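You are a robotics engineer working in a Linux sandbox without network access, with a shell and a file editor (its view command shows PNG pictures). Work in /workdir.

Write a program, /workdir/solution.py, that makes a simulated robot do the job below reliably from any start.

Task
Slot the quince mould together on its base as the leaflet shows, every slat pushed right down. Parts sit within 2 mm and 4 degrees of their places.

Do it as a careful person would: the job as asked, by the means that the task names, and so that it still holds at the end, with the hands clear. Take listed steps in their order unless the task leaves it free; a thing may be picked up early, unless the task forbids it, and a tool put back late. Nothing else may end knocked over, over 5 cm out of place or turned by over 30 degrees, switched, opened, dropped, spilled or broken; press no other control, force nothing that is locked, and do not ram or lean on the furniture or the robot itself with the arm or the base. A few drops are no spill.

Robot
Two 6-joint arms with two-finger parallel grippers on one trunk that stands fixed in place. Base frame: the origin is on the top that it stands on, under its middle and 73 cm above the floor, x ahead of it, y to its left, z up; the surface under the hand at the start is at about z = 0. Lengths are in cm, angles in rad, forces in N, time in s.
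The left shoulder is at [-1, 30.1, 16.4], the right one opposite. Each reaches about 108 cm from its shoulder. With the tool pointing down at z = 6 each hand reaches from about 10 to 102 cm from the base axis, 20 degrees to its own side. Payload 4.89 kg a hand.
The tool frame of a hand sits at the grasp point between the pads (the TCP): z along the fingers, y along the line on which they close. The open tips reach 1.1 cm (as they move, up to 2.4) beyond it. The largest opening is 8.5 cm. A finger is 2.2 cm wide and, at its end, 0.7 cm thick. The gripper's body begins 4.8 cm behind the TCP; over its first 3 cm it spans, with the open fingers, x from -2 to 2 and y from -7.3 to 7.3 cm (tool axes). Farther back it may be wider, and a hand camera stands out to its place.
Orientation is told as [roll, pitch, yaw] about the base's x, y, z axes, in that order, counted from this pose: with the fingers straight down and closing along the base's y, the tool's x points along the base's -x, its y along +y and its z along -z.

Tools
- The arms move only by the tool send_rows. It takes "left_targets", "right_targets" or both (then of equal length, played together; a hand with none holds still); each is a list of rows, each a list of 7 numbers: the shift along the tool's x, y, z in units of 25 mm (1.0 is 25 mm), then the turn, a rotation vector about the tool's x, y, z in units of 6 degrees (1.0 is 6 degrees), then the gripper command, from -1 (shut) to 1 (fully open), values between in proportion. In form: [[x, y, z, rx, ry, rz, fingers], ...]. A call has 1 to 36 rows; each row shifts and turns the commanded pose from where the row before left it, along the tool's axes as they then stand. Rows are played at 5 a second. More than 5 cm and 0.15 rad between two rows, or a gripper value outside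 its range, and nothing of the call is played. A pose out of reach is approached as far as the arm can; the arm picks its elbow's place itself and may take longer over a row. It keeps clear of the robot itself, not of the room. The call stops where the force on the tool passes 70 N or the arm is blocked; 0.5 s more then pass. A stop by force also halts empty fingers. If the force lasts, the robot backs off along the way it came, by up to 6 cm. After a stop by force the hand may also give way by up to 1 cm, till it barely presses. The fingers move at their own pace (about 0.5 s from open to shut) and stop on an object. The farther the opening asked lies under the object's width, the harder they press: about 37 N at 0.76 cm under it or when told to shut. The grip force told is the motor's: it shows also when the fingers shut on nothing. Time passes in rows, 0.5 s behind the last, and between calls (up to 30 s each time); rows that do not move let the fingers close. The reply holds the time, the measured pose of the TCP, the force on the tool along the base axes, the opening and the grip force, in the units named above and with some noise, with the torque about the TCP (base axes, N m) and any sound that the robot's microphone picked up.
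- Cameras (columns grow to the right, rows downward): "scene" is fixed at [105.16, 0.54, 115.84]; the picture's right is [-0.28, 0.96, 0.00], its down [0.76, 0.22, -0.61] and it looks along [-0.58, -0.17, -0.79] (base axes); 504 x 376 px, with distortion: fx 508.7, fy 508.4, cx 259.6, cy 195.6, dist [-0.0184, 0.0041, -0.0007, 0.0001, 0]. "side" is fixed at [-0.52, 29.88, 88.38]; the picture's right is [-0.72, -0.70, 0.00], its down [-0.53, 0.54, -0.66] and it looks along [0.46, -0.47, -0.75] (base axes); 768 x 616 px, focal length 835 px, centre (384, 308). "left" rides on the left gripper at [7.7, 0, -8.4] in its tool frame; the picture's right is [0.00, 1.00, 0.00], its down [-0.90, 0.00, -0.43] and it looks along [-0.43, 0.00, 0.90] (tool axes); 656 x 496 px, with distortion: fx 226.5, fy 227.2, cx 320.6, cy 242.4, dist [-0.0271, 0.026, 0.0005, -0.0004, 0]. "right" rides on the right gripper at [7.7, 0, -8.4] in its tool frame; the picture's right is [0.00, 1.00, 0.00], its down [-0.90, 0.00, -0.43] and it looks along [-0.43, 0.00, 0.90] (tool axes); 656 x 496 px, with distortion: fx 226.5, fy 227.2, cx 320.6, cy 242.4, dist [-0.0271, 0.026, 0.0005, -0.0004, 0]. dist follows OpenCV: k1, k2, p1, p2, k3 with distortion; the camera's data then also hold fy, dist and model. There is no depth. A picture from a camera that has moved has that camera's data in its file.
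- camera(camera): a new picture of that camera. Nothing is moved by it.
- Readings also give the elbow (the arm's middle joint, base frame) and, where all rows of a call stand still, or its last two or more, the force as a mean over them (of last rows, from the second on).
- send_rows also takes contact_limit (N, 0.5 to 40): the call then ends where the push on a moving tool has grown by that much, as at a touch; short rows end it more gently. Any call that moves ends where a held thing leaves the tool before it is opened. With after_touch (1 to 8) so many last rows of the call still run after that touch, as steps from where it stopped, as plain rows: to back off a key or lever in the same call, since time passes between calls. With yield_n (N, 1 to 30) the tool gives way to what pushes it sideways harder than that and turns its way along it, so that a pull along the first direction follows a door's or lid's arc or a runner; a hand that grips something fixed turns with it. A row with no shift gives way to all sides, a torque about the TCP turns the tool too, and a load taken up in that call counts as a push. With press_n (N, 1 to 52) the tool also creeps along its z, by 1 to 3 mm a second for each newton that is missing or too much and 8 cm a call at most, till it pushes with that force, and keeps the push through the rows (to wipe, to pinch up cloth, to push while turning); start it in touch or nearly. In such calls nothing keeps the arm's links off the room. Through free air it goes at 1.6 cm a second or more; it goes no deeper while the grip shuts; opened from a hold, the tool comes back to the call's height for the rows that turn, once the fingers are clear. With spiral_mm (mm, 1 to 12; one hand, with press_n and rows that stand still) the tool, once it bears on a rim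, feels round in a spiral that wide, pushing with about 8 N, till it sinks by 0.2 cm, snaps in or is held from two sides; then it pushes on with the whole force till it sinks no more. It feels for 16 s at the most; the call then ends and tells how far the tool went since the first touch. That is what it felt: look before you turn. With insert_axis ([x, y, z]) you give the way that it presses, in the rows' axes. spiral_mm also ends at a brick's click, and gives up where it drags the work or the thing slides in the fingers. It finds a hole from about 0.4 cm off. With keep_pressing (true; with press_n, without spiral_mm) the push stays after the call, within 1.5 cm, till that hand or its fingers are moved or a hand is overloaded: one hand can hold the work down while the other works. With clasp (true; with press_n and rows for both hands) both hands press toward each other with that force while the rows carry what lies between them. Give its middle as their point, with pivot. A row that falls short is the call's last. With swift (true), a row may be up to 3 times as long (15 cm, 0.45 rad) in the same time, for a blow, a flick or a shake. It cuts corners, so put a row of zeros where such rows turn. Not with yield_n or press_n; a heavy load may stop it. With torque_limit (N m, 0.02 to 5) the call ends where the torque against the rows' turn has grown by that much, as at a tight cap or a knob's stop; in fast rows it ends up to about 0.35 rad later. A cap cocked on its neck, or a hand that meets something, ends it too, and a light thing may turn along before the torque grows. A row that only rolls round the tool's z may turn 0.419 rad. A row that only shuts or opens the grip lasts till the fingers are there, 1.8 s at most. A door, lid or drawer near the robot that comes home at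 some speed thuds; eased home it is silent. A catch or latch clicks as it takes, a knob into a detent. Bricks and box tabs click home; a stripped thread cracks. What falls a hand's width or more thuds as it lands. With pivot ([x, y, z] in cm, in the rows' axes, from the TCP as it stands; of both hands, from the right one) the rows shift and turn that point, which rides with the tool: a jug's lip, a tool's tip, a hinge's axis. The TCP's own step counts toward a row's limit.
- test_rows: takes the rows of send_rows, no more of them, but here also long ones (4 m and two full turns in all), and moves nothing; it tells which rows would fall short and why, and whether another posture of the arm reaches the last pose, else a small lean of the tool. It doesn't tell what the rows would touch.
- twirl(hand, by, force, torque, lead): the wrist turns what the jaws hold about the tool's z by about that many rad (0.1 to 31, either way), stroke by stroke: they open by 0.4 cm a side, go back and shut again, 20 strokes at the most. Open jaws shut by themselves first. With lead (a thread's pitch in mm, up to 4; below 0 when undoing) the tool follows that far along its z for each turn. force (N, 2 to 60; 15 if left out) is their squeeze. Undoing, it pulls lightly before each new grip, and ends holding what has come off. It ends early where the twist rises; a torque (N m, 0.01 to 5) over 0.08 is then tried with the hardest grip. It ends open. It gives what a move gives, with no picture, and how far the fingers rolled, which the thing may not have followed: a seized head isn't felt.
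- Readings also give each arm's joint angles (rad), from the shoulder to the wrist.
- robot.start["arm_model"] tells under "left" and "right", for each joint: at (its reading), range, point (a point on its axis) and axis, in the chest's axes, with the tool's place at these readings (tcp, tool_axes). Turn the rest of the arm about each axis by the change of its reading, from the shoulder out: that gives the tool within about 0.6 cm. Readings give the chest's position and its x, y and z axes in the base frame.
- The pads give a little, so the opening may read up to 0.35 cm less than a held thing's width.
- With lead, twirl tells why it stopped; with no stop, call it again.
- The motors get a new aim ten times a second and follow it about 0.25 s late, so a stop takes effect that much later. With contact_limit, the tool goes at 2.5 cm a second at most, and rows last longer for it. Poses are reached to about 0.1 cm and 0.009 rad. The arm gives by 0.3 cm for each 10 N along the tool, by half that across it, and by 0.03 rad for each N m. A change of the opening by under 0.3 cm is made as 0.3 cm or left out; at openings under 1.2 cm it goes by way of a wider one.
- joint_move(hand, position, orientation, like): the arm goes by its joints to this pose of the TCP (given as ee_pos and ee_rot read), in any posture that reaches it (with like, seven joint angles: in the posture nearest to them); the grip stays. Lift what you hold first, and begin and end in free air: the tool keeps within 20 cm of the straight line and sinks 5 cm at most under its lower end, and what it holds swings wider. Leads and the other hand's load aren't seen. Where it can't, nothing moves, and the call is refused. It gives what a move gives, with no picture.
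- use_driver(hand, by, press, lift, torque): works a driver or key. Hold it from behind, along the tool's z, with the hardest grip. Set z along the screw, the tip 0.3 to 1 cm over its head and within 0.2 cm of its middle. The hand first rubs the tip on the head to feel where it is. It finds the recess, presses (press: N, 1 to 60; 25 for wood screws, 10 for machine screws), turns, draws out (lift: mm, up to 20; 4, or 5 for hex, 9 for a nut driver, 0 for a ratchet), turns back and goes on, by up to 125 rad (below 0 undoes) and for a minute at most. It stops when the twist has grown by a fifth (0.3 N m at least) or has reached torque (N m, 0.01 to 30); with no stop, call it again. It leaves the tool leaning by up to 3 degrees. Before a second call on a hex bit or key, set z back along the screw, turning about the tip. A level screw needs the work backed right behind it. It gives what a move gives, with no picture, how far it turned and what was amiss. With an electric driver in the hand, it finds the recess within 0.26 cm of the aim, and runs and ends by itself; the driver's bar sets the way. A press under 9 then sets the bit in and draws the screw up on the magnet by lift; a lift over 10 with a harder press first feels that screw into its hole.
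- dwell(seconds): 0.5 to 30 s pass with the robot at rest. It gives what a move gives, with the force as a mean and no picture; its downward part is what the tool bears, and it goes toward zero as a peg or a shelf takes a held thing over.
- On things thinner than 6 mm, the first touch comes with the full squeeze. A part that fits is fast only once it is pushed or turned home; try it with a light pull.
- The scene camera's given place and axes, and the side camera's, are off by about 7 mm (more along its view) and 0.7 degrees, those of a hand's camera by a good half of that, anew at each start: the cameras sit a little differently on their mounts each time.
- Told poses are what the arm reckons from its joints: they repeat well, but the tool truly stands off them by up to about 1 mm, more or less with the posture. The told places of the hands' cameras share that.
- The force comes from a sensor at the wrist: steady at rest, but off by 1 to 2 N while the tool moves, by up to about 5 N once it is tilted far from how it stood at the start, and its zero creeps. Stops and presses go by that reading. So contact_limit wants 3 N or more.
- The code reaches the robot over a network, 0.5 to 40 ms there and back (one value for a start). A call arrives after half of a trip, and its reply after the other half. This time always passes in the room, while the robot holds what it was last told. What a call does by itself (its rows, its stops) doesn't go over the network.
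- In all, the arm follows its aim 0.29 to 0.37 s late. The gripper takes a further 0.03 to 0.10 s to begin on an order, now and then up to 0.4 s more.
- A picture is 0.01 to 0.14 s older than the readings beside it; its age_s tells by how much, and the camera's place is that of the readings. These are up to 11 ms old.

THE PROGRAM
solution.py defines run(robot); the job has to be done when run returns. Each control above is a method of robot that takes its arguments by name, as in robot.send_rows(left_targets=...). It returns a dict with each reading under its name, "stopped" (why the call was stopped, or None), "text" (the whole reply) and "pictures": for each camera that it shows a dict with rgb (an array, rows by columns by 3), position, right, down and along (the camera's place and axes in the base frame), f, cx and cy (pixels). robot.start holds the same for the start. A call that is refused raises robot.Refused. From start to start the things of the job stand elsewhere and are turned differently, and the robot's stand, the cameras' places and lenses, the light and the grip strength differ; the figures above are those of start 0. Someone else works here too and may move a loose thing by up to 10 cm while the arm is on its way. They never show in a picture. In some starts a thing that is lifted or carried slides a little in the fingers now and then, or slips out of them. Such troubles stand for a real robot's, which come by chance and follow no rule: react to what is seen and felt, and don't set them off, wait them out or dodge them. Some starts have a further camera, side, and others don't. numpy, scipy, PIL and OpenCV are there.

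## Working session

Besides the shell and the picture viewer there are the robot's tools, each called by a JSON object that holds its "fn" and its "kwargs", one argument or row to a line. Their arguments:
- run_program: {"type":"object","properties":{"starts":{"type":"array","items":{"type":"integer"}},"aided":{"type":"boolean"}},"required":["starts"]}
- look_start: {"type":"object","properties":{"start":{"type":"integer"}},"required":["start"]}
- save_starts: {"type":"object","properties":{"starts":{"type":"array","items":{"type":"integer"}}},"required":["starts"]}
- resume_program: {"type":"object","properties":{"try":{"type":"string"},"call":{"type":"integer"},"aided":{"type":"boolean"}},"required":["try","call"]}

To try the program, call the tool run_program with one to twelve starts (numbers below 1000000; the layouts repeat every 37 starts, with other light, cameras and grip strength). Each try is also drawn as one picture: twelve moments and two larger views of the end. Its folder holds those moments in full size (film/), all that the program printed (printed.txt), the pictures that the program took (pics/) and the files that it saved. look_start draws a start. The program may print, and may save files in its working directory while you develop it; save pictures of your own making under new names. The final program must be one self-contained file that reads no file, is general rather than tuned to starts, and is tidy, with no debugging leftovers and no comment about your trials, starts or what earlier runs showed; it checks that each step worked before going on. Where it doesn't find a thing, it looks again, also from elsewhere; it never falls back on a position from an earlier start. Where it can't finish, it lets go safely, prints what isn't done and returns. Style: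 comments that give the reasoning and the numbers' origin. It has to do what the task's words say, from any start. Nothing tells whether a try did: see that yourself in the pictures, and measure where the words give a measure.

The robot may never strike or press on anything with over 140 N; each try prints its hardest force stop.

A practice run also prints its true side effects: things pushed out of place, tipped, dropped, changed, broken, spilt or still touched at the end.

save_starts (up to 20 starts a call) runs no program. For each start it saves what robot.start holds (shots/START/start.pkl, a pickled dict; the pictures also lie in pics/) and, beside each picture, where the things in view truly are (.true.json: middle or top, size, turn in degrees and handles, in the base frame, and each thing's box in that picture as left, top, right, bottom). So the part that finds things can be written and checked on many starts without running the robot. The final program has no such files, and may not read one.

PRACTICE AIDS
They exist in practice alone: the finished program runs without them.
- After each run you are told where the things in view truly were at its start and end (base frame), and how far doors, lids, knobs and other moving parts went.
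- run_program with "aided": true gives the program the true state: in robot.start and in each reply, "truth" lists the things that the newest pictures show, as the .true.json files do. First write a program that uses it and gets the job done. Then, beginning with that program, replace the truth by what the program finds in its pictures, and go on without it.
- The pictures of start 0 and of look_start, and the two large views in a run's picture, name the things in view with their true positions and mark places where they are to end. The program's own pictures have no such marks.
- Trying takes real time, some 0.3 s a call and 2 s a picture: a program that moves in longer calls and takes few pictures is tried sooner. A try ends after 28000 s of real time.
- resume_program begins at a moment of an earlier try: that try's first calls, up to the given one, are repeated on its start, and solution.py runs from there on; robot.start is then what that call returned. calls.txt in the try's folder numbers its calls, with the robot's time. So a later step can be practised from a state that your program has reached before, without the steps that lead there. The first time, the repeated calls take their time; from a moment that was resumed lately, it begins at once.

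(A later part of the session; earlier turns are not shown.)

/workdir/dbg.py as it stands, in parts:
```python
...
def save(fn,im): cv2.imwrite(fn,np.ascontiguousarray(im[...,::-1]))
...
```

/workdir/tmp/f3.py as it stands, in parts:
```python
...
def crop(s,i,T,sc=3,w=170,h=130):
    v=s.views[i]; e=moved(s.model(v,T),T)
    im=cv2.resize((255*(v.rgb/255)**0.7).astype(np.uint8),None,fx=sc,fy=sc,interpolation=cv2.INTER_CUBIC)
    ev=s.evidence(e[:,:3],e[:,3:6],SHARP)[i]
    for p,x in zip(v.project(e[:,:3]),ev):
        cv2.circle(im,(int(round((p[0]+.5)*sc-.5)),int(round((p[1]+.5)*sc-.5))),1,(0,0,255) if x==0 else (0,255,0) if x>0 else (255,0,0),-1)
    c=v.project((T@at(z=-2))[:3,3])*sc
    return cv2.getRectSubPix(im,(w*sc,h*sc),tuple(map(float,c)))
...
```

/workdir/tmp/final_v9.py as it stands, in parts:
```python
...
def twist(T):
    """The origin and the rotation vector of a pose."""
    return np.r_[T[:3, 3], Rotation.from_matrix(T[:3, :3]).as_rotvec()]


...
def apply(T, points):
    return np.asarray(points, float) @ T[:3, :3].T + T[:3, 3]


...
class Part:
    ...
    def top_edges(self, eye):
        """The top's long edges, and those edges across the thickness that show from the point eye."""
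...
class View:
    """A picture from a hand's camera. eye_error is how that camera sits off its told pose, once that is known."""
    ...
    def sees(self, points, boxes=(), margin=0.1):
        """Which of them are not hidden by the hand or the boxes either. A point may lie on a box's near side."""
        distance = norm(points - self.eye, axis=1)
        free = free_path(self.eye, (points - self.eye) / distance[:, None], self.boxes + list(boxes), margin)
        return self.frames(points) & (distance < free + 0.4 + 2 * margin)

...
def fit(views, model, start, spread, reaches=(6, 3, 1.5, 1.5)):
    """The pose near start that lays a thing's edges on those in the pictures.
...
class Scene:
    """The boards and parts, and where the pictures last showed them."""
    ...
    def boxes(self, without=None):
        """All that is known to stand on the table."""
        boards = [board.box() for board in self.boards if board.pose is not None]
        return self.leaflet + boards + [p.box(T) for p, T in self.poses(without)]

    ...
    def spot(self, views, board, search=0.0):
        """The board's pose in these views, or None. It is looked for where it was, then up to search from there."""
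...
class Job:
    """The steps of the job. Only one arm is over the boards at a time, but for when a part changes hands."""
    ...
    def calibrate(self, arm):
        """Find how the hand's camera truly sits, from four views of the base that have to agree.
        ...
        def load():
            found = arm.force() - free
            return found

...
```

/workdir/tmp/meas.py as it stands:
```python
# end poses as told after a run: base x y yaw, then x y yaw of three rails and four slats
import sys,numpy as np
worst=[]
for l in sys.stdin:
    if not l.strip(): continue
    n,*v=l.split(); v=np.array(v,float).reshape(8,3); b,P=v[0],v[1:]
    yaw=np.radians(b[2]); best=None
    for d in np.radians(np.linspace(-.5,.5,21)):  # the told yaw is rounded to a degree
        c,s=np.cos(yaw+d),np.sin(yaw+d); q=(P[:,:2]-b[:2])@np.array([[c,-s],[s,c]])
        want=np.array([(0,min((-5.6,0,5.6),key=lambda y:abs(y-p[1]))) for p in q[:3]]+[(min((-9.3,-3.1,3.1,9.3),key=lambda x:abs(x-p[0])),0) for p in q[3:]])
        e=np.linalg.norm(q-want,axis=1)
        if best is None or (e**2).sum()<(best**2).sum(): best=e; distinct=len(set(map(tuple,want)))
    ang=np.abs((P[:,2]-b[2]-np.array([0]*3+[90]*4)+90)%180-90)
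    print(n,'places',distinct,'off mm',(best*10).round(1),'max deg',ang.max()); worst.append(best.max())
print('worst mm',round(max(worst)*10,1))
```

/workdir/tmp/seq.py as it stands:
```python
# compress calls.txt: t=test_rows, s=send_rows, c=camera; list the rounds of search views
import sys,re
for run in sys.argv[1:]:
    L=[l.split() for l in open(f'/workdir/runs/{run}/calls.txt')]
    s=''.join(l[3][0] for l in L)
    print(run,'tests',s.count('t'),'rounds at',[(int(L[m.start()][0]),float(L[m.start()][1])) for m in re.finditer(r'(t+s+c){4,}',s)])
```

{"fn": "run_program", "kwargs": {
  "starts": [120,122,123,124,125,126,127,128,129,130,131,132]
}}

```text
start 120: the program ran to its end; ended at 336 s after 225 calls; force stops 0; side effects: none; picture: runs/057_start120/film.png
truly, at the start (base frame, cm): mould base middle [37.0, -7.6, 1.3], turned -107.0 degrees; side rail middle [37.6, 21.2, 3.4], turned 0.0 degrees; middle rail middle [37.6, 16.4, 3.4], turned 0.0 degrees; side rail middle [37.6, 11.6, 3.4], turned 0.0 degrees; end slat middle [38.8, -29.9, 3.1], turned 0.0 degrees; thin slat middle [38.8, -34.7, 3.1], turned 0.0 degrees; thin slat middle [38.9, -39.5, 3.1], turned 0.0 degrees; end slat middle [38.9, -44.3, 3.1], turned 0.0 degrees; mould leaflet middle [61.4, -10.0, 13.3], turned -91.0 degrees; slat holder middle [38.8, -37.1, 0.9], turned -90.0 degrees; rail holder middle [37.6, 16.4, 0.9], turned -90.0 degrees
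truly, at the end (base frame, cm): mould base middle [37.0, -7.6, 1.3], turned -107.0 degrees; side rail middle [31.6, -6.0, 4.5], turned 74.0 degrees; middle rail middle [37.0, -7.7, 4.5], turned 73.0 degrees; side rail middle [42.4, -9.3, 4.5], turned 73.0 degrees; end slat middle [34.4, -16.6, 4.9], turned -16.0 degrees; thin slat middle [36.1, -10.6, 4.9], turned -16.0 degrees; thin slat middle [37.8, -4.7, 4.9], turned -17.0 degrees; end slat middle [39.7, 1.3, 4.9], turned -16.0 degrees; mould leaflet middle [61.4, -10.0, 13.3], turned -91.0 degrees; slat holder middle [38.9, -37.0, 0.9], turned -90.0 degrees; rail holder middle [37.6, 16.4, 0.9], turned -90.0 degrees

start 122: the program ran to its end; ended at 322 s after 221 calls; force stops 0; side effects: none; picture: runs/057_start122/film.png
truly, at the start (base frame, cm): mould base middle [31.3, -8.4, 1.3], turned 103.0 degrees; side rail middle [32.6, 21.2, 3.4], turned 0.0 degrees; middle rail middle [32.6, 16.4, 3.4], turned 0.0 degrees; side rail middle [32.6, 11.6, 3.4], turned 0.0 degrees; end slat middle [32.2, -29.6, 3.1], turned -15.0 degrees; thin slat middle [31.0, -34.3, 3.1], turned -15.0 degrees; thin slat middle [29.8, -38.9, 3.1], turned -15.0 degrees; end slat middle [28.6, -43.6, 3.1], turned -15.0 degrees; mould leaflet middle [55.8, -15.4, 13.3], turned -90.0 degrees; slat holder middle [30.4, -36.6, 0.9], turned -105.0 degrees; rail holder middle [32.6, 16.4, 0.9], turned -90.0 degrees
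truly, at the end (base frame, cm): mould base middle [31.3, -8.3, 1.3], turned 103.0 degrees; side rail middle [36.7, -7.1, 4.5], turned -77.0 degrees; middle rail middle [31.2, -8.3, 4.5], turned -77.0 degrees; side rail middle [25.8, -9.5, 4.5], turned -77.0 degrees; end slat middle [29.2, 0.7, 4.9], turned 13.0 degrees; thin slat middle [30.6, -5.3, 4.9], turned 13.0 degrees; thin slat middle [32.0, -11.3, 4.9], turned 13.0 degrees; end slat middle [33.3, -17.4, 4.9], turned 13.0 degrees; mould leaflet middle [55.8, -15.4, 13.3], turned -90.0 degrees; slat holder middle [30.4, -36.7, 0.9], turned -105.0 degrees

start 123: the program ran to its end; ended at 332 s after 236 calls; force stops 0; side effects: none; picture: runs/057_start123/film.png
truly, at the start (base frame, cm): mould base middle [34.9, -8.6, 1.3], turned 53.0 degrees; side rail middle [37.6, 21.2, 3.4], turned 0.0 degrees; middle rail middle [37.6, 16.4, 3.4], turned 0.0 degrees; side rail middle [37.6, 11.6, 3.4], turned 0.0 degrees; end slat middle [38.6, -28.6, 3.1], turned -2.0 degrees; thin slat middle [38.4, -33.4, 3.1], turned -2.0 degrees; thin slat middle [38.2, -38.2, 3.1], turned -2.0 degrees; end slat middle [38.0, -43.0, 3.1], turned -2.0 degrees; mould leaflet middle [60.5, -10.0, 13.3], turned -90.0 degrees; rail holder middle [37.6, 16.4, 0.9], turned -90.0 degrees; slat holder middle [38.3, -35.8, 0.9], turned -92.0 degrees
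truly, at the end (base frame, cm): mould base middle [34.9, -8.6, 1.3], turned 53.0 degrees; side rail middle [30.4, -5.3, 4.5], turned 53.0 degrees; middle rail middle [34.9, -8.6, 4.5], turned 53.0 degrees; side rail middle [39.4, -12.0, 4.5], turned 53.0 degrees; end slat middle [29.3, -16.1, 4.9], turned -37.0 degrees; thin slat middle [33.0, -11.1, 4.9], turned -37.0 degrees; thin slat middle [36.7, -6.2, 4.9], turned -37.0 degrees; end slat middle [40.4, -1.2, 4.9], turned -37.0 degrees; mould leaflet middle [60.5, -10.0, 13.3], turned -90.0 degrees; slat holder middle [38.3, -35.7, 0.9], turned -92.0 degrees; rail holder middle [37.6, 16.4, 0.9], turned -90.0 degrees

start 124: the program ran to its end; ended at 323 s after 219 calls; force stops 0; side effects: none; picture: runs/057_start124/film.png
truly, at the start (base frame, cm): mould base middle [32.8, -7.8, 1.3], turned -88.0 degrees; side rail middle [32.6, 21.2, 3.4], turned 0.0 degrees; middle rail middle [32.6, 16.4, 3.4], turned 0.0 degrees; side rail middle [32.6, 11.6, 3.4], turned 0.0 degrees; end slat middle [33.9, -29.6, 3.1], turned -7.0 degrees; thin slat middle [33.3, -34.4, 3.1], turned -7.0 degrees; thin slat middle [32.7, -39.1, 3.1], turned -7.0 degrees; end slat middle [32.1, -43.9, 3.1], turned -7.0 degrees; mould leaflet middle [55.5, -10.0, 13.3], turned -90.0 degrees; slat holder middle [33.0, -36.8, 0.9], turned -97.0 degrees; rail holder middle [32.6, 16.4, 0.9], turned -90.0 degrees
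truly, at the end (base frame, cm): mould base middle [32.8, -7.8, 1.3], turned -88.0 degrees; side rail middle [38.4, -7.5, 4.5], turned -88.0 degrees; middle rail middle [32.8, -7.7, 4.5], turned -88.0 degrees; side rail middle [27.2, -7.9, 4.5], turned -88.0 degrees; end slat middle [32.5, 1.6, 4.9], turned 2.0 degrees; thin slat middle [32.7, -4.6, 4.9], turned 2.0 degrees; thin slat middle [32.9, -10.8, 4.9], turned 2.0 degrees; end slat middle [33.2, -17.0, 4.9], turned 2.0 degrees; mould leaflet middle [55.5, -10.0, 13.3], turned -90.0 degrees; slat holder middle [33.0, -36.7, 0.9], turned -97.0 degrees

start 125: the program ran to its end; ended at 454 s after 276 calls; force stops 0; side effects: none; picture: runs/057_start125/film.png
truly, at the start (base frame, cm): mould base middle [33.2, -6.5, 1.3], turned -87.0 degrees; side rail middle [32.6, 21.2, 3.4], turned 0.0 degrees; middle rail middle [32.6, 16.4, 3.4], turned 0.0 degrees; side rail middle [32.6, 11.6, 3.4], turned 0.0 degrees; end slat middle [33.0, -30.5, 3.1], turned -18.0 degrees; thin slat middle [31.5, -35.1, 3.1], turned -18.0 degrees; thin slat middle [30.0, -39.7, 3.1], turned -18.0 degrees; end slat middle [28.5, -44.2, 3.1], turned -18.0 degrees; slat holder middle [30.8, -37.4, 0.9], turned -108.0 degrees; mould leaflet middle [56.3, -11.3, 13.3], turned -91.0 degrees; rail holder middle [32.6, 16.4, 0.9], turned -90.0 degrees
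truly, at the end (base frame, cm): mould base middle [33.2, -6.5, 1.3], turned -87.0 degrees; side rail middle [38.8, -6.2, 4.5], turned -87.0 degrees; middle rail middle [33.2, -6.4, 4.5], turned -87.0 degrees; side rail middle [27.6, -6.7, 4.5], turned -87.0 degrees; end slat middle [32.8, 2.9, 4.9], turned 3.0 degrees; thin slat middle [33.1, -3.3, 4.9], turned 2.0 degrees; thin slat middle [33.4, -9.5, 4.9], turned 2.0 degrees; end slat middle [33.7, -15.7, 4.9], turned 3.0 degrees; mould leaflet middle [56.3, -11.3, 13.3], turned -91.0 degrees; slat holder middle [30.8, -37.4, 0.9], turned -108.0 degrees

start 126: the program ran to its end; ended at 314 s after 224 calls; force stops 0; side effects: none; picture: runs/057_start126/film.png
truly, at the start (base frame, cm): mould base middle [30.1, -10.7, 1.3], turned -63.0 degrees; side rail middle [32.6, 21.2, 3.4], turned 0.0 degrees; middle rail middle [32.6, 16.4, 3.4], turned 0.0 degrees; side rail middle [32.6, 11.6, 3.4], turned 0.0 degrees; end slat middle [34.0, -29.8, 3.1], turned 0.0 degrees; thin slat middle [34.0, -34.6, 3.1], turned 0.0 degrees; thin slat middle [34.0, -39.4, 3.1], turned 0.0 degrees; end slat middle [34.0, -44.2, 3.1], turned 0.0 degrees; slat holder middle [34.0, -37.0, 0.9], turned -90.0 degrees; mould leaflet middle [55.5, -10.0, 13.3], turned -90.0 degrees; rail holder middle [32.6, 16.4, 0.9], turned -90.0 degrees
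truly, at the end (base frame, cm): mould base middle [30.1, -10.6, 1.3], turned -63.0 degrees; side rail middle [35.1, -8.0, 4.5], turned -63.0 degrees; middle rail middle [30.1, -10.5, 4.5], turned -63.0 degrees; side rail middle [25.1, -13.1, 4.5], turned -63.0 degrees; end slat middle [25.9, -2.2, 4.9], turned 27.0 degrees; thin slat middle [28.7, -7.8, 4.9], turned 27.0 degrees; thin slat middle [31.5, -13.3, 4.9], turned 27.0 degrees; end slat middle [34.3, -18.8, 4.9], turned 27.0 degrees; mould leaflet middle [55.5, -10.0, 13.3], turned -90.0 degrees; slat holder middle [34.0, -37.0, 0.9], turned -90.0 degrees

start 127: the program ran to its end; ended at 314 s after 222 calls; force stops 0; side effects: none; picture: runs/057_start127/film.png
truly, at the start (base frame, cm): mould base middle [27.3, -10.9, 1.3], turned -81.0 degrees; side rail middle [27.6, 21.2, 3.4], turned 0.0 degrees; middle rail middle [27.6, 16.4, 3.4], turned 0.0 degrees; side rail middle [27.6, 11.6, 3.4], turned 0.0 degrees; end slat middle [30.0, -30.1, 3.1], turned 2.0 degrees; thin slat middle [30.1, -34.9, 3.1], turned 2.0 degrees; thin slat middle [30.3, -39.7, 3.1], turned 2.0 degrees; end slat middle [30.4, -44.5, 3.1], turned 2.0 degrees; mould leaflet middle [50.9, -11.9, 13.3], turned -91.0 degrees; slat holder middle [30.2, -37.3, 0.9], turned -88.0 degrees
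truly, at the end (base frame, cm): mould base middle [27.3, -10.8, 1.3], turned -81.0 degrees; side rail middle [32.9, -9.9, 4.5], turned -81.0 degrees; middle rail middle [27.4, -10.8, 4.5], turned -81.0 degrees; side rail middle [21.9, -11.7, 4.5], turned -81.0 degrees; end slat middle [25.8, -1.6, 4.9], turned 9.0 degrees; thin slat middle [26.9, -7.8, 4.9], turned 9.0 degrees; thin slat middle [27.9, -13.9, 4.9], turned 9.0 degrees; end slat middle [28.9, -20.0, 4.9], turned 9.0 degrees; mould leaflet middle [50.9, -11.9, 13.3], turned -91.0 degrees; slat holder middle [30.2, -37.3, 0.9], turned -88.0 degrees

start 128: the program ran to its end; ended at 407 s after 266 calls; force stops 0; side effects: none; picture: runs/057_start128/film.png
truly, at the start (base frame, cm): mould base middle [28.7, -10.4, 1.3], turned -147.0 degrees; side rail middle [32.6, 21.2, 3.4], turned 0.0 degrees; middle rail middle [32.6, 16.4, 3.4], turned 0.0 degrees; side rail middle [32.6, 11.6, 3.4], turned 0.0 degrees; end slat middle [33.9, -28.8, 3.1], turned 0.0 degrees; thin slat middle [33.9, -33.6, 3.1], turned 0.0 degrees; thin slat middle [33.9, -38.4, 3.1], turned 0.0 degrees; end slat middle [33.9, -43.2, 3.1], turned 0.0 degrees; mould leaflet middle [56.0, -11.8, 13.3], turned -90.0 degrees; slat holder middle [33.9, -36.0, 0.9], turned -90.0 degrees; rail holder middle [32.6, 16.4, 0.9], turned -90.0 degrees
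truly, at the end (base frame, cm): mould base middle [28.7, -10.4, 1.3], turned -147.0 degrees; side rail middle [25.6, -5.8, 4.5], turned 33.0 degrees; middle rail middle [28.7, -10.5, 4.5], turned 33.0 degrees; side rail middle [31.7, -15.2, 4.5], turned 33.0 degrees; end slat middle [20.8, -15.6, 4.9], turned -57.0 degrees; thin slat middle [26.0, -12.2, 4.9], turned -57.0 degrees; thin slat middle [31.3, -8.8, 4.9], turned -57.0 degrees; end slat middle [36.4, -5.4, 4.9], turned -57.0 degrees; mould leaflet middle [56.0, -11.8, 13.3], turned -90.0 degrees; slat holder middle [33.9, -36.0, 0.9], turned -90.0 degrees

start 129: the program ran to its end; ended at 353 s after 239 calls; force stops 0; side effects: none; picture: runs/057_start129/film.png
truly, at the start (base frame, cm): mould base middle [27.8, -12.0, 1.3], turned -95.0 degrees; side rail middle [27.6, 21.2, 3.4], turned 0.0 degrees; middle rail middle [27.6, 16.4, 3.4], turned 0.0 degrees; side rail middle [27.6, 11.6, 3.4], turned 0.0 degrees; end slat middle [29.0, -29.8, 3.1], turned 0.0 degrees; thin slat middle [29.0, -34.6, 3.1], turned 0.0 degrees; thin slat middle [29.0, -39.4, 3.1], turned 0.0 degrees; end slat middle [29.0, -44.2, 3.1], turned 0.0 degrees; mould leaflet middle [50.5, -10.0, 13.3], turned -90.0 degrees; rail holder middle [27.6, 16.4, 0.9], turned -90.0 degrees
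truly, at the end (base frame, cm): mould base middle [27.8, -12.0, 1.3], turned -95.0 degrees; side rail middle [22.2, -11.6, 4.5], turned 85.0 degrees; middle rail middle [27.8, -12.1, 4.5], turned 85.0 degrees; side rail middle [33.3, -12.5, 4.5], turned 85.0 degrees; end slat middle [26.9, -21.4, 4.9], turned -5.0 degrees; thin slat middle [27.5, -15.2, 4.9], turned -5.0 degrees; thin slat middle [28.0, -9.0, 4.9], turned -5.0 degrees; end slat middle [28.6, -2.8, 4.9], turned -5.0 degrees; mould leaflet middle [50.5, -10.0, 13.3], turned -90.0 degrees; slat holder middle [29.0, -37.0, 0.9], turned -90.0 degrees

start 130: the program ran to its end; ended at 329 s after 223 calls; force stops 0; side effects: none; picture: runs/057_start130/film.png
truly, at the start (base frame, cm): mould base middle [33.9, -9.1, 1.3], turned -95.0 degrees; side rail middle [37.6, 21.2, 3.4], turned 0.0 degrees; middle rail middle [37.6, 16.4, 3.4], turned 0.0 degrees; side rail middle [37.6, 11.6, 3.4], turned 0.0 degrees; end slat middle [40.1, -28.6, 3.1], turned -12.0 degrees; thin slat middle [39.1, -33.3, 3.1], turned -12.0 degrees; thin slat middle [38.0, -38.0, 3.1], turned -12.0 degrees; end slat middle [37.0, -42.7, 3.1], turned -12.0 degrees; mould leaflet middle [61.2, -19.5, 13.3], turned -91.0 degrees; slat holder middle [38.5, -35.6, 0.9], turned -102.0 degrees; rail holder middle [37.6, 16.4, 0.9], turned -90.0 degrees
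truly, at the end (base frame, cm): mould base middle [33.9, -9.1, 1.3], turned -95.0 degrees; side rail middle [28.3, -8.7, 4.5], turned 85.0 degrees; middle rail middle [33.9, -9.2, 4.5], turned 85.0 degrees; side rail middle [39.5, -9.6, 4.5], turned 85.0 degrees; end slat middle [33.1, -18.5, 4.9], turned -5.0 degrees; thin slat middle [33.7, -12.3, 4.9], turned -5.0 degrees; thin slat middle [34.2, -6.1, 4.9], turned -5.0 degrees; end slat middle [34.7, 0.1, 4.9], turned -5.0 degrees; mould leaflet middle [61.2, -19.5, 13.3], turned -91.0 degrees; slat holder middle [38.5, -35.6, 0.9], turned -102.0 degrees; rail holder middle [37.6, 16.3, 0.9], turned -90.0 degrees

start 131: the program ran to its end; ended at 600 s after 382 calls; force stops 0; side effects: none; picture: runs/057_start131/film.png
truly, at the start (base frame, cm): mould base middle [32.7, -9.7, 1.3], turned -76.0 degrees; side rail middle [30.8, 20.9, 3.4], turned 8.0 degrees; middle rail middle [31.4, 16.2, 3.4], turned 8.0 degrees; side rail middle [32.1, 11.4, 3.4], turned 8.0 degrees; end slat middle [32.9, -30.0, 3.1], turned 0.0 degrees; thin slat middle [32.9, -34.8, 3.1], turned 0.0 degrees; thin slat middle [32.9, -39.6, 3.1], turned 0.0 degrees; end slat middle [32.9, -44.4, 3.1], turned 0.0 degrees; mould leaflet middle [56.3, -5.3, 13.3], turned -89.0 degrees; slat holder middle [32.9, -37.2, 0.9], turned -90.0 degrees; rail holder middle [31.4, 16.2, 0.9], turned -82.0 degrees
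truly, at the end (base frame, cm): mould base middle [32.7, -9.6, 1.3], turned -76.0 degrees; side rail middle [38.1, -8.4, 4.5], turned -77.0 degrees; middle rail middle [32.6, -9.7, 4.5], turned -77.0 degrees; side rail middle [27.2, -11.0, 4.5], turned -77.0 degrees; end slat middle [30.5, -0.6, 4.9], turned 13.0 degrees; thin slat middle [31.9, -6.7, 4.9], turned 13.0 degrees; thin slat middle [33.4, -12.7, 4.9], turned 14.0 degrees; end slat middle [34.8, -18.7, 4.9], turned 13.0 degrees; mould leaflet middle [56.3, -5.3, 13.3], turned -89.0 degrees; slat holder middle [32.9, -37.2, 0.9], turned -90.0 degrees

start 132: the program ran to its end; ended at 473 s after 300 calls; force stops 0; side effects: none; picture: runs/057_start132/film.png
truly, at the start (base frame, cm): mould base middle [33.3, -7.3, 1.3], turned -99.0 degrees; side rail middle [32.6, 21.2, 3.4], turned 0.0 degrees; middle rail middle [32.6, 16.4, 3.4], turned 0.0 degrees; side rail middle [32.6, 11.6, 3.4], turned 0.0 degrees; end slat middle [32.5, -28.1, 3.1], turned -3.0 degrees; thin slat middle [32.3, -32.9, 3.1], turned -3.0 degrees; thin slat middle [32.0, -37.7, 3.1], turned -3.0 degrees; end slat middle [31.8, -42.5, 3.1], turned -3.0 degrees; mould leaflet middle [55.5, -10.0, 13.3], turned -90.0 degrees; slat holder middle [32.2, -35.3, 0.9], turned -93.0 degrees; rail holder middle [32.6, 16.4, 0.9], turned -90.0 degrees
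truly, at the end (base frame, cm): mould base middle [33.3, -7.3, 1.3], turned -99.0 degrees; side rail middle [27.7, -6.6, 4.5], turned 81.0 degrees; middle rail middle [33.2, -7.4, 4.5], turned 81.0 degrees; side rail middle [38.7, -8.2, 4.5], turned 81.0 degrees; end slat middle [31.9, -16.6, 4.9], turned -9.0 degrees; thin slat middle [32.7, -10.5, 4.9], turned -8.0 degrees; thin slat middle [33.7, -4.3, 4.9], turned -9.0 degrees; end slat middle [34.6, 1.8, 4.9], turned -9.0 degrees; mould leaflet middle [55.5, -10.0, 13.3], turned -90.0 degrees; slat holder middle [32.3, -35.9, 0.9], turned -93.0 degrees
```

```bash
cd /workdir; python3 tmp/meas.py <<'E'
120 37.0 -7.6 -107 31.6 -6.0 74 37.0 -7.7 73 42.4 -9.3 73 34.4 -16.6 -16 36.1 -10.6 -16 37.8 -4.7 -17 39.7 1.3 -16
122 31.3 -8.3 103 36.7 -7.1 -77 31.2 -8.3 -77 25.8 -9.5 -77 29.2 0.7 13 30.6 -5.3 13 32.0 -11.3 13 33.3 -17.4 13
123 34.9 -8.6 53 30.4 -5.3 53 34.9 -8.6 53 39.4 -12.0 53 29.3 -16.1 -37 33.0 -11.1 -37 36.7 -6.2 -37 40.4 -1.2 -37
124 32.8 -7.8 -88 38.4 -7.5 -88 32.8 -7.7 -88 27.2 -7.9 -88 32.5 1.6 2 32.7 -4.6 2 32.9 -10.8 2 33.2 -17.0 2
125 33.2 -6.5 -87 38.8 -6.2 -87 33.2 -6.4 -87 27.6 -6.7 -87 32.8 2.9 3 33.1 -3.3 2 33.4 -9.5 2 33.7 -15.7 3
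126 30.1 -10.6 -63 35.1 -8.0 -63 30.1 -10.5 -63 25.1 -13.1 -63 25.9 -2.2 27 28.7 -7.8 27 31.5 -13.3 27 34.3 -18.8 27
127 27.3 -10.8 -81 32.9 -9.9 -81 27.4 -10.8 -81 21.9 -11.7 -81 25.8 -1.6 9 26.9 -7.8 9 27.9 -13.9 9 28.9 -20.0 9
128 28.7 -10.4 -147 25.6 -5.8 33 28.7 -10.5 33 31.7 -15.2 33 20.8 -15.6 -57 26.0 -12.2 -57 31.3 -8.8 -57 36.4 -5.4 -57
129 27.8 -12.0 -95 22.2 -11.6 85 27.8 -12.1 85 33.3 -12.5 85 26.9 -21.4 -5 27.5 -15.2 -5 28.0 -9.0 -5 28.6 -2.8 -5
130 33.9 -9.1 -95 28.3 -8.7 85 33.9 -9.2 85 39.5 -9.6 85 33.1 -18.5 -5 33.7 -12.3 -5 34.2 -6.1 -5 34.7 0.1 -5
131 32.7 -9.6 -76 38.1 -8.4 -77 32.6 -9.7 -77 27.2 -11.0 -77 30.5 -0.6 13 31.9 -6.7 13 33.4 -12.7 14 34.8 -18.7 13
132 33.3 -7.3 -99 27.7 -6.6 81 33.2 -7.4 81 38.7 -8.2 81 31.9 -16.6 -9 32.7 -10.5 -8 33.7 -4.3 -9 34.6 1.8 -9
E
cat runs/057_*/printed.txt | wc -c; python3 tmp/seq.py $(ls runs | grep ^057); for r in 120 122 123 124 125 126 127 128 129 130 131 132; do echo $r; awk '{printf "%s", substr($4,1,1)}' runs/057_start$r/calls.txt; echo; done; for r in 123 125 128 129 131 132; do echo $r $(ls runs/057_start$r/pics | grep png | sed 's/.png//;s/_left/l/;s/_right/r/' | tr '\n' ' '); done; md5sum solution.py runs/057_start120/solution.py
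```

```text
120 places 7 off mm [0.3 1.  1.1 1.  0.3 1.1 0.4] max deg 1.0
122 places 7 off mm [0.7 1.  0.5 0.9 0.3 0.3 0.5] max deg 0.0
123 places 7 off mm [0.5 0.  0.5 0.6 0.5 1.  0.8] max deg 0.0
124 places 7 off mm [0.9 1.  1.1 1.1 1.  1.  1.1] max deg 0.0
125 places 7 off mm [0.4 1.  0.6 1.2 1.1 1.1 1.1] max deg 1.0
126 places 7 off mm [0.7 1.  0.3 1.1 0.4 0.6 0.9] max deg 0.0
127 places 7 off mm [0.8 1.  1.3 0.4 1.3 1.  0.7] max deg 0.0
128 places 7 off mm [1.  1.  1.2 1.6 1.5 0.9 1.2] max deg 0.0
129 places 7 off mm [1.  1.  0.8 1.6 1.2 1.1 0.7] max deg 0.0
130 places 7 off mm [0.7 1.  0.4 1.3 1.3 1.  0.7] max deg 0.0
131 places 7 off mm [1.2 1.4 1.1 0.5 1.4 0.9 0.9] max deg 1.0
132 places 7 off mm [1.4 1.4 1.6 1.1 2.  0.9 1.2] max deg 1.0
worst mm 2.0
0
057_start120 tests 24 rounds at [(207, 308.7)]
057_start122 tests 24 rounds at [(203, 294.1)]
057_start123 tests 24 rounds at [(218, 304.2)]
057_start124 tests 24 rounds at [(201, 295.0)]
057_start125 tests 34 rounds at [(49, 75.9), (258, 425.9)]
057_start126 tests 24 rounds at [(206, 289.4)]
057_start127 tests 24 rounds at [(204, 288.1)]
057_start128 tests 38 rounds at [(124, 165.9), (149, 218.2), (248, 380.6)]
057_start129 tests 24 rounds at [(221, 326.0)]
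057_start130 tests 24 rounds at [(205, 300.6)]
057_start131 tests 66 rounds at [(131, 178.2), (156, 229.6), (206, 301.7), (231, 352.9), (281, 426.5), (306, 474.8), (364, 571.1)]
057_start132 tests 40 rounds at [(204, 291.9), (243, 377.8), (282, 444.5)]
120
sstscscscscsctscstscscscscsctsctscsscscstscscssssssssssctscsscscstscsscscscssssssssssctscsscscstscscscsssssssssscstscsscscstscscssscssstscsscscstscscscssscssstscsscscstscsscscscssscssstscsscscstscscssscsssstsctsctsctsctsctscs
122
sstscscscscsctscstscscscscsctsctscsscscstscscscscssssssssssctscsscscstscscscssssssssssctscsscscstscscsssssssssscstscsscscstscscssscssstscsscscstscscscssscssstscsscscstscscscssscssstscsscscstscscssscsssstsctsctsctsctsctscs
123
sstscscscscsctscstscscscscsctsctscsscscstscscscssssssssssctscsscscstscscscscscscssssssssssctscsscscstscscscscsssssssssscstscsscscstscscsscscscscssscssstscsscscstscscssscssstscsscscstscscssscssstscsscscstscscscssscsssstsctsctsctsctsctscs
124
sstscscscscsctscstscscscscsctsctscsscscstscscssssssssssctscsscscstscscscscscscssssssssssctscsscscstscscsssssssssscstscsscscstscscssscssstscsscscstscscssscssstscsscscstscscssscssstscsscscstscscssscsssstsctsctsctsctsctscs
125
sstscscscscsctscstscscscscsctsctscsscscstscsscsstsctsctsctsctsctsctscsssststscscssssstscsscscscscsssssssssscstscsscscstscscscscscscssssssssssssctscsscscstscscscsssssssssscstscsscscstscscssscssstscsscscstscscssscssstscsscscstscscssscssstscsscscstscscssscsssstsctsctsctsctsctscs
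126
sstscscscscsctscstscscscscsctsctscsscscstscscscscscssssssssssssctscsscscstscscssssssssssctscsscscstscscsssssssssssscstscsscscstscscscssscssstscsscscstscscscssscssstscsscscstscscssscssstscsscscstscscssscssstsctsctsctsctsctscs
127
sstscscscscsctscstscscscscsctsctscsscscstscscscscscssssssssssctscsscscstscscssssssssssctscsscscstscscscscsssssssssssscstscsscscstscscssscssstscsscscstscscssscssstscsscscstscscssscssstscsscscstscscssscssstsctsctsctsctsctscs
128
sstscscscscsctscstscscscscsctsctscsscscstscscscscssssssssssctscsscscstscscssssssssssctscsscscstscscsssssssssscstscsscscstsstsctsctsctsctsctsctscsssstsctsctsctsctsctscstscsscscscssscssstscsscscstscscssscssstscsscscstscscssscssstscsscscstscscssscssstsctsctsctsctsctscs
129
sstscscscscsctscstscscscscsctsctscsscscstscsscscscssssssssssctscsscscstscscssssssssssctscsscscstscscsscscscscscscscscsssssssssscstscsscscstscscssscssstscsscscstscsscscscssscssstscsscscstscscssscssstscsscscstscscscssscssstsctsctsctsctsctscs
130
sstscscscscsctscstscscscscsctsctscsscscstscscscssssssssssctscsscscstscscscscscssssssssssctscsscscstscscscscsssssssssscstscsscscstscscssscssstscsscscstscscssscssstscsscscstscscssscssstscsscscstscscssscsssstsctsctsctsctsctscs
131
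sstscscscscsctscstscscscscsctsctscsscscstscsscscscssssssssssctscsscscstscscscscssssssssssssctscsscscstscscsssssssssscstscsscscstsstsctsctsctsctsctsctscsssstsctsctsctsctsctscstscsscscscscssscssstscsscscstsstsctsctsctsctsctsctscsssstsctsctsctsctsctscstscsscscscscssscssstscsscscstsstsctsctsctsctsctsctscsssstsctsctsctsctsctscstscsscscscssscssstscsscscstscscssscsssstsctsctsctsctsctscs
132
sstscscscscsctscstscscscscsctsctscsscscstscscscscssssssssssctscsscscstscsscscscssssssssssctscsscscstscsscscscscsssssssssscstscsscscstscscssscssstscsscscstscsscscscssscssstscsscscstscscssscssstscsscscstsstsctsctsctsctsctscstscsssststscscsssssstsctsctsctsctsctscstscsscscscscssscsssstsctsctsctsctsctscs
123 000l 000r 000_scene 000_side 006r 009r 011r 013r 016r 020r 025l 027l 030l 032l 035l 038l 042l 046l 048l 053l 055l 057l 071l 074l 078l 080l 085l 087l 089l 091l 094l 096l 109l 113l 116l 118l 123l 125l 127l 130l 142l 147r 151r 153r 157r 159r 163r 165r 167r 170r 174r 181r 184r 187r 191r 193r 198r 205r 208r 210r 215r 217r 221r 228r 231r 233r 238r 240r 242r 246r 254l 257l 261l 264l 267l 270l
125 000l 000r 000_scene 000_side 006r 009r 011r 014r 016r 020r 025l 027l 030l 032l 035l 038l 042l 046l 048l 053l 057l 063l 066l 070l 073l 077l 080l 084l 095l 097r 107r 111r 113r 115r 117r 130r 134l 138l 140l 145l 147l 149l 151l 153l 155l 170l 173l 176l 178l 183l 185l 187l 199l 203r 207r 209r 213r 215r 220r 227r 230r 232r 236r 238r 243r 249r 253r 255r 259r 261r 266r 272r 276r 278r 282r 284r 288r 296l 299l 302l 305l 308l 312l
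128 000l 000r 000_scene 000_side 006r 009r 011r 013r 016r 020r 025l 027l 030l 032l 035l 038l 042l 046l 048l 053l 055l 057l 059l 073l 076l 080l 083l 087l 090l 103l 107l 110l 112l 117l 119l 132l 137r 141r 143r 151r 154r 157r 161r 164r 167r 171r 179l 182l 186l 189l 192l 195l 200r 203r 205r 208r 212r 219r 222r 224r 229r 231r 235r 242r 245r 247r 251r 254r 258r 265r 268r 270r 274r 276r 281r 287r 291r 294r 297r 300r 303r
129 000l 000r 000_scene 000_side 006r 009r 011r 014r 016r 020r 025l 027l 030l 032l 035l 038l 042l 046l 048l 053l 057l 059l 061l 075l 079l 082l 085l 090l 092l 105l 109l 112l 114l 119l 121l 125l 127l 129l 132l 134l 136l 138l 140l 153l 158r 161r 163r 168r 170r 174r 181r 185r 187r 191r 195r 197r 199r 204r 211r 214r 216r 220r 222r 227r 234r 237r 239r 243r 245r 247r 252r 259r 262r 265r 268r 271r 274r
131 000l 000r 000_scene 000_side 006r 009r 011r 014r 016r 020r 025l 027l 030l 032l 035l 038l 042l 045l 048l 053l 057l 059l 061l 075l 079l 082l 085l 090l 092l 094l 096l 112l 116l 119l 121l 126l 128l 141l 146r 149r 151r 159r 162r 166r 169r 172r 176r 180r 188l 191l 194l 198l 201l 204l 209r 212r 214r 216r 218r 223r 230r 233r 235r 242r 246r 249r 252r 255r 258r 262r 270l 273l 276l 279l 282l 285l 290r 293r 295r 297r 299r 304r 310r 313r 315r 323r 326r 329r 332r 335r 338r 342r 349l 352l 356l 359l 362l 365l 369r 373r 375r 377r 381r 387r 391r 393r 397r 399r 403r 411l 414l 417l 420l 423l 426l
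132 000l 000r 000_scene 000_side 006r 009r 011r 013r 016r 019r 024l 027l 029l 032l 034l 038l 041l 045l 047l 052l 054l 056l 058l 072l 076l 079l 082l 087l 090l 093l 095l 108l 112l 115l 117l 122l 126l 128l 130l 132l 145l 150r 153r 155r 160r 162r 167r 174r 177r 179r 184r 187r 190r 192r 196r 203r 207r 209r 213r 215r 220r 227r 230r 232r 239r 243r 246r 249r 252r 255r 260l 270l 272r 282l 285l 288l 292l 295l 298l 302r 306r 308r 310r 312r 316r 324l 327l 330l 333l 336l 340l
547b83c620a3e56c9fde4dd39ea816dd  solution.py
547b83c620a3e56c9fde4dd39ea816dd  runs/057_start120/solution.py
```

```bash
cd /workdir; cat > tmp/fine.py <<'E'
# offsets of the parts from their places, from the last six views of a try (camera calibrated from that try's pictures)
import sys,glob,json,importlib.util,numpy as np
from PIL import Image
spec=importlib.util.spec_from_file_location('S','/workdir/tmp/final_v9.py'); S=importlib.util.module_from_spec(spec); spec.loader.exec_module(S)
def pic(f):
    p=json.load(open(f[:-4]+'.json')); p['rgb']=np.array(Image.open(f).convert('RGB')); return p
for run in sys.argv[1:]:
    fs=[f for f in sorted(glob.glob(f'/workdir/runs/{run}/pics/*.png')) if '/000_' not in f]
    side=fs[-1].split('_')[-1][:-4]; own=[f for f in fs if side in f.split('/')[-1]]
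    queue=list(own)
    class A:
        eye_error=None; held=None; sign=1 if side=='left' else -1
        def park(s): pass
        def travel(s,*a,**k): pass
        def reaches(s,*a): return True
        def route(s,*a): return []
        def look(s): return S.View(pic(queue.pop(0)),s.eye_error,0.0)
    job=S.Job.__new__(S.Job); job.scene=S.Scene(); job.base=job.scene.base; job.left=job.right=arm=A()
    job.calibrate(arm)
    for p in job.scene.parts: p.where='base'
    views=[S.View(pic(f),arm.eye_error,8.5) for f in own[-6:]]
    T=job.scene.spot(views,job.base,search=np.inf)
    out=[]
    for p in job.scene.parts:
        def model(view,Q):
            e=p.top_edges(S.apply(S.inv(Q),view.eye)); return e[view.sees(S.apply(Q,e[:,:3]),job.scene.boxes(without=p),margin=0)]
        f=S.fit(views,model,T@p.place,[0.3,0.3,0.3,0,0.03,0.03],(4,2,1.5,1.5))
        t=S.twist(S.inv(T@p.place)@f.pose); out.append((np.linalg.norm(t[:3])*10,t[2]*10,np.degrees(np.linalg.norm(t[3:]))))
    out=np.array(out); print(run,side,'off mm',out[:,0].round(1),'height mm',out[3:,1].round(1),'max deg',out[:,2].max().round(1),flush=True)
E
for r in $(ls runs | grep ^057); do python3 tmp/fine.py $r & done; wait
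python3 - <<'E'
from PIL import Image, ImageDraw
rows=[('125','057l 063l 066l 084l 095l 097r'),('128','143r 151r 154r 171r 200r 212r'),('131','151r 159r 162r 235r 242r 246r'),('131','315r 323r 326r 342r 369r 411l'),('132','232r 239r 243r 260l 272r 324l')]
W=320;H=W*496//656
im=Image.new('RGB',(W*6,H*len(rows)))
for j,(r,ns) in enumerate(rows):
    for i,n in enumerate(ns.split()):
        n=n[:3]+('_left' if n[3]=='l' else '_right')
        p=Image.open(f'runs/057_start{r}/pics/{n}.png').resize((W,H),Image.LANCZOS)
        ImageDraw.Draw(p).text((4,4),r+' '+n,fill=(255,255,0)); im.paste(p,(i*W,j*H))
im.save('tmp/a.png')
import glob
fs=sorted(glob.glob('runs/057_*/film.png')); im=Image.new('RGB',(4*480,3*360))
for i,f in enumerate(fs):
    d=f[:-4]; g=sorted(glob.glob(d+'/*.png'))[-1]
    p=Image.open(f).crop((960,400,1280,600)).resize((480,300),Image.LANCZOS); ImageDraw.Draw(p).text((60,4),f.split('/')[1],fill=(255,255,0)); im.paste(p,(i%4*480,i//4*300))
im.crop((0,0,1920,900)).save('tmp/b.png')
E
```

```text
057_start126 right off mm [0.5 0.3 1.2 0.3 0.2 0.8 0.4] height mm [0.2 0.1 0.7 0.1] max deg 0.5
057_start129 right off mm [0.6 0.6 0.7 0.3 0.4 0.6 0.5] height mm [-0.1 -0.3  0.1 -0.4] max deg 0.4
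057_start123 left off mm [0.5 0.6 0.7 0.1 0.6 0.6 0.2] height mm [-0.  -0.1  0.1  0.2] max deg 0.3
057_start132 left off mm [1.  1.3 0.9 0.9 0.6 0.8 0.8] height mm [0.3 0.1 0.4 0.2] max deg 0.2
057_start127 right off mm [1.2 1.2 1.4 0.7 1.3 0.7 1.2] height mm [0.5 0.9 0.7 1.1] max deg 0.3
057_start122 left off mm [0.9 1.  1.4 0.5 0.7 0.5 1.1] height mm [0.3 0.7 0.4 0.9] max deg 0.4
057_start128 right off mm [0.9 1.3 1.1 1.2 0.8 1.2 1.5] height mm [0.2 0.3 0.1 0.8] max deg 0.3
057_start125 left off mm [0.4 0.5 0.6 0.6 0.3 0.7 0.6] height mm [-0.3 -0.1 -0.4  0. ] max deg 0.3
057_start130 left off mm [0.8 0.8 0.8 0.6 0.5 0.7 0.4] height mm [ 0.2 -0.1  0.5 -0.1] max deg 0.2
057_start131 left off mm [0.6 0.5 0.9 0.7 0.5 0.5 0.4] height mm [0.1 0.2 0.4 0.2] max deg 0.3
057_start124 left off mm [0.9 1.  1.  0.7 1.  1.  1. ] height mm [0.3 0.6 0.4 0.6] max deg 0.3
057_start120 left off mm [0.7 1.5 0.4 0.6 1.  1.  0.9] height mm [-0.2 -0.2 -0.2  0.3] max deg 0.6
```

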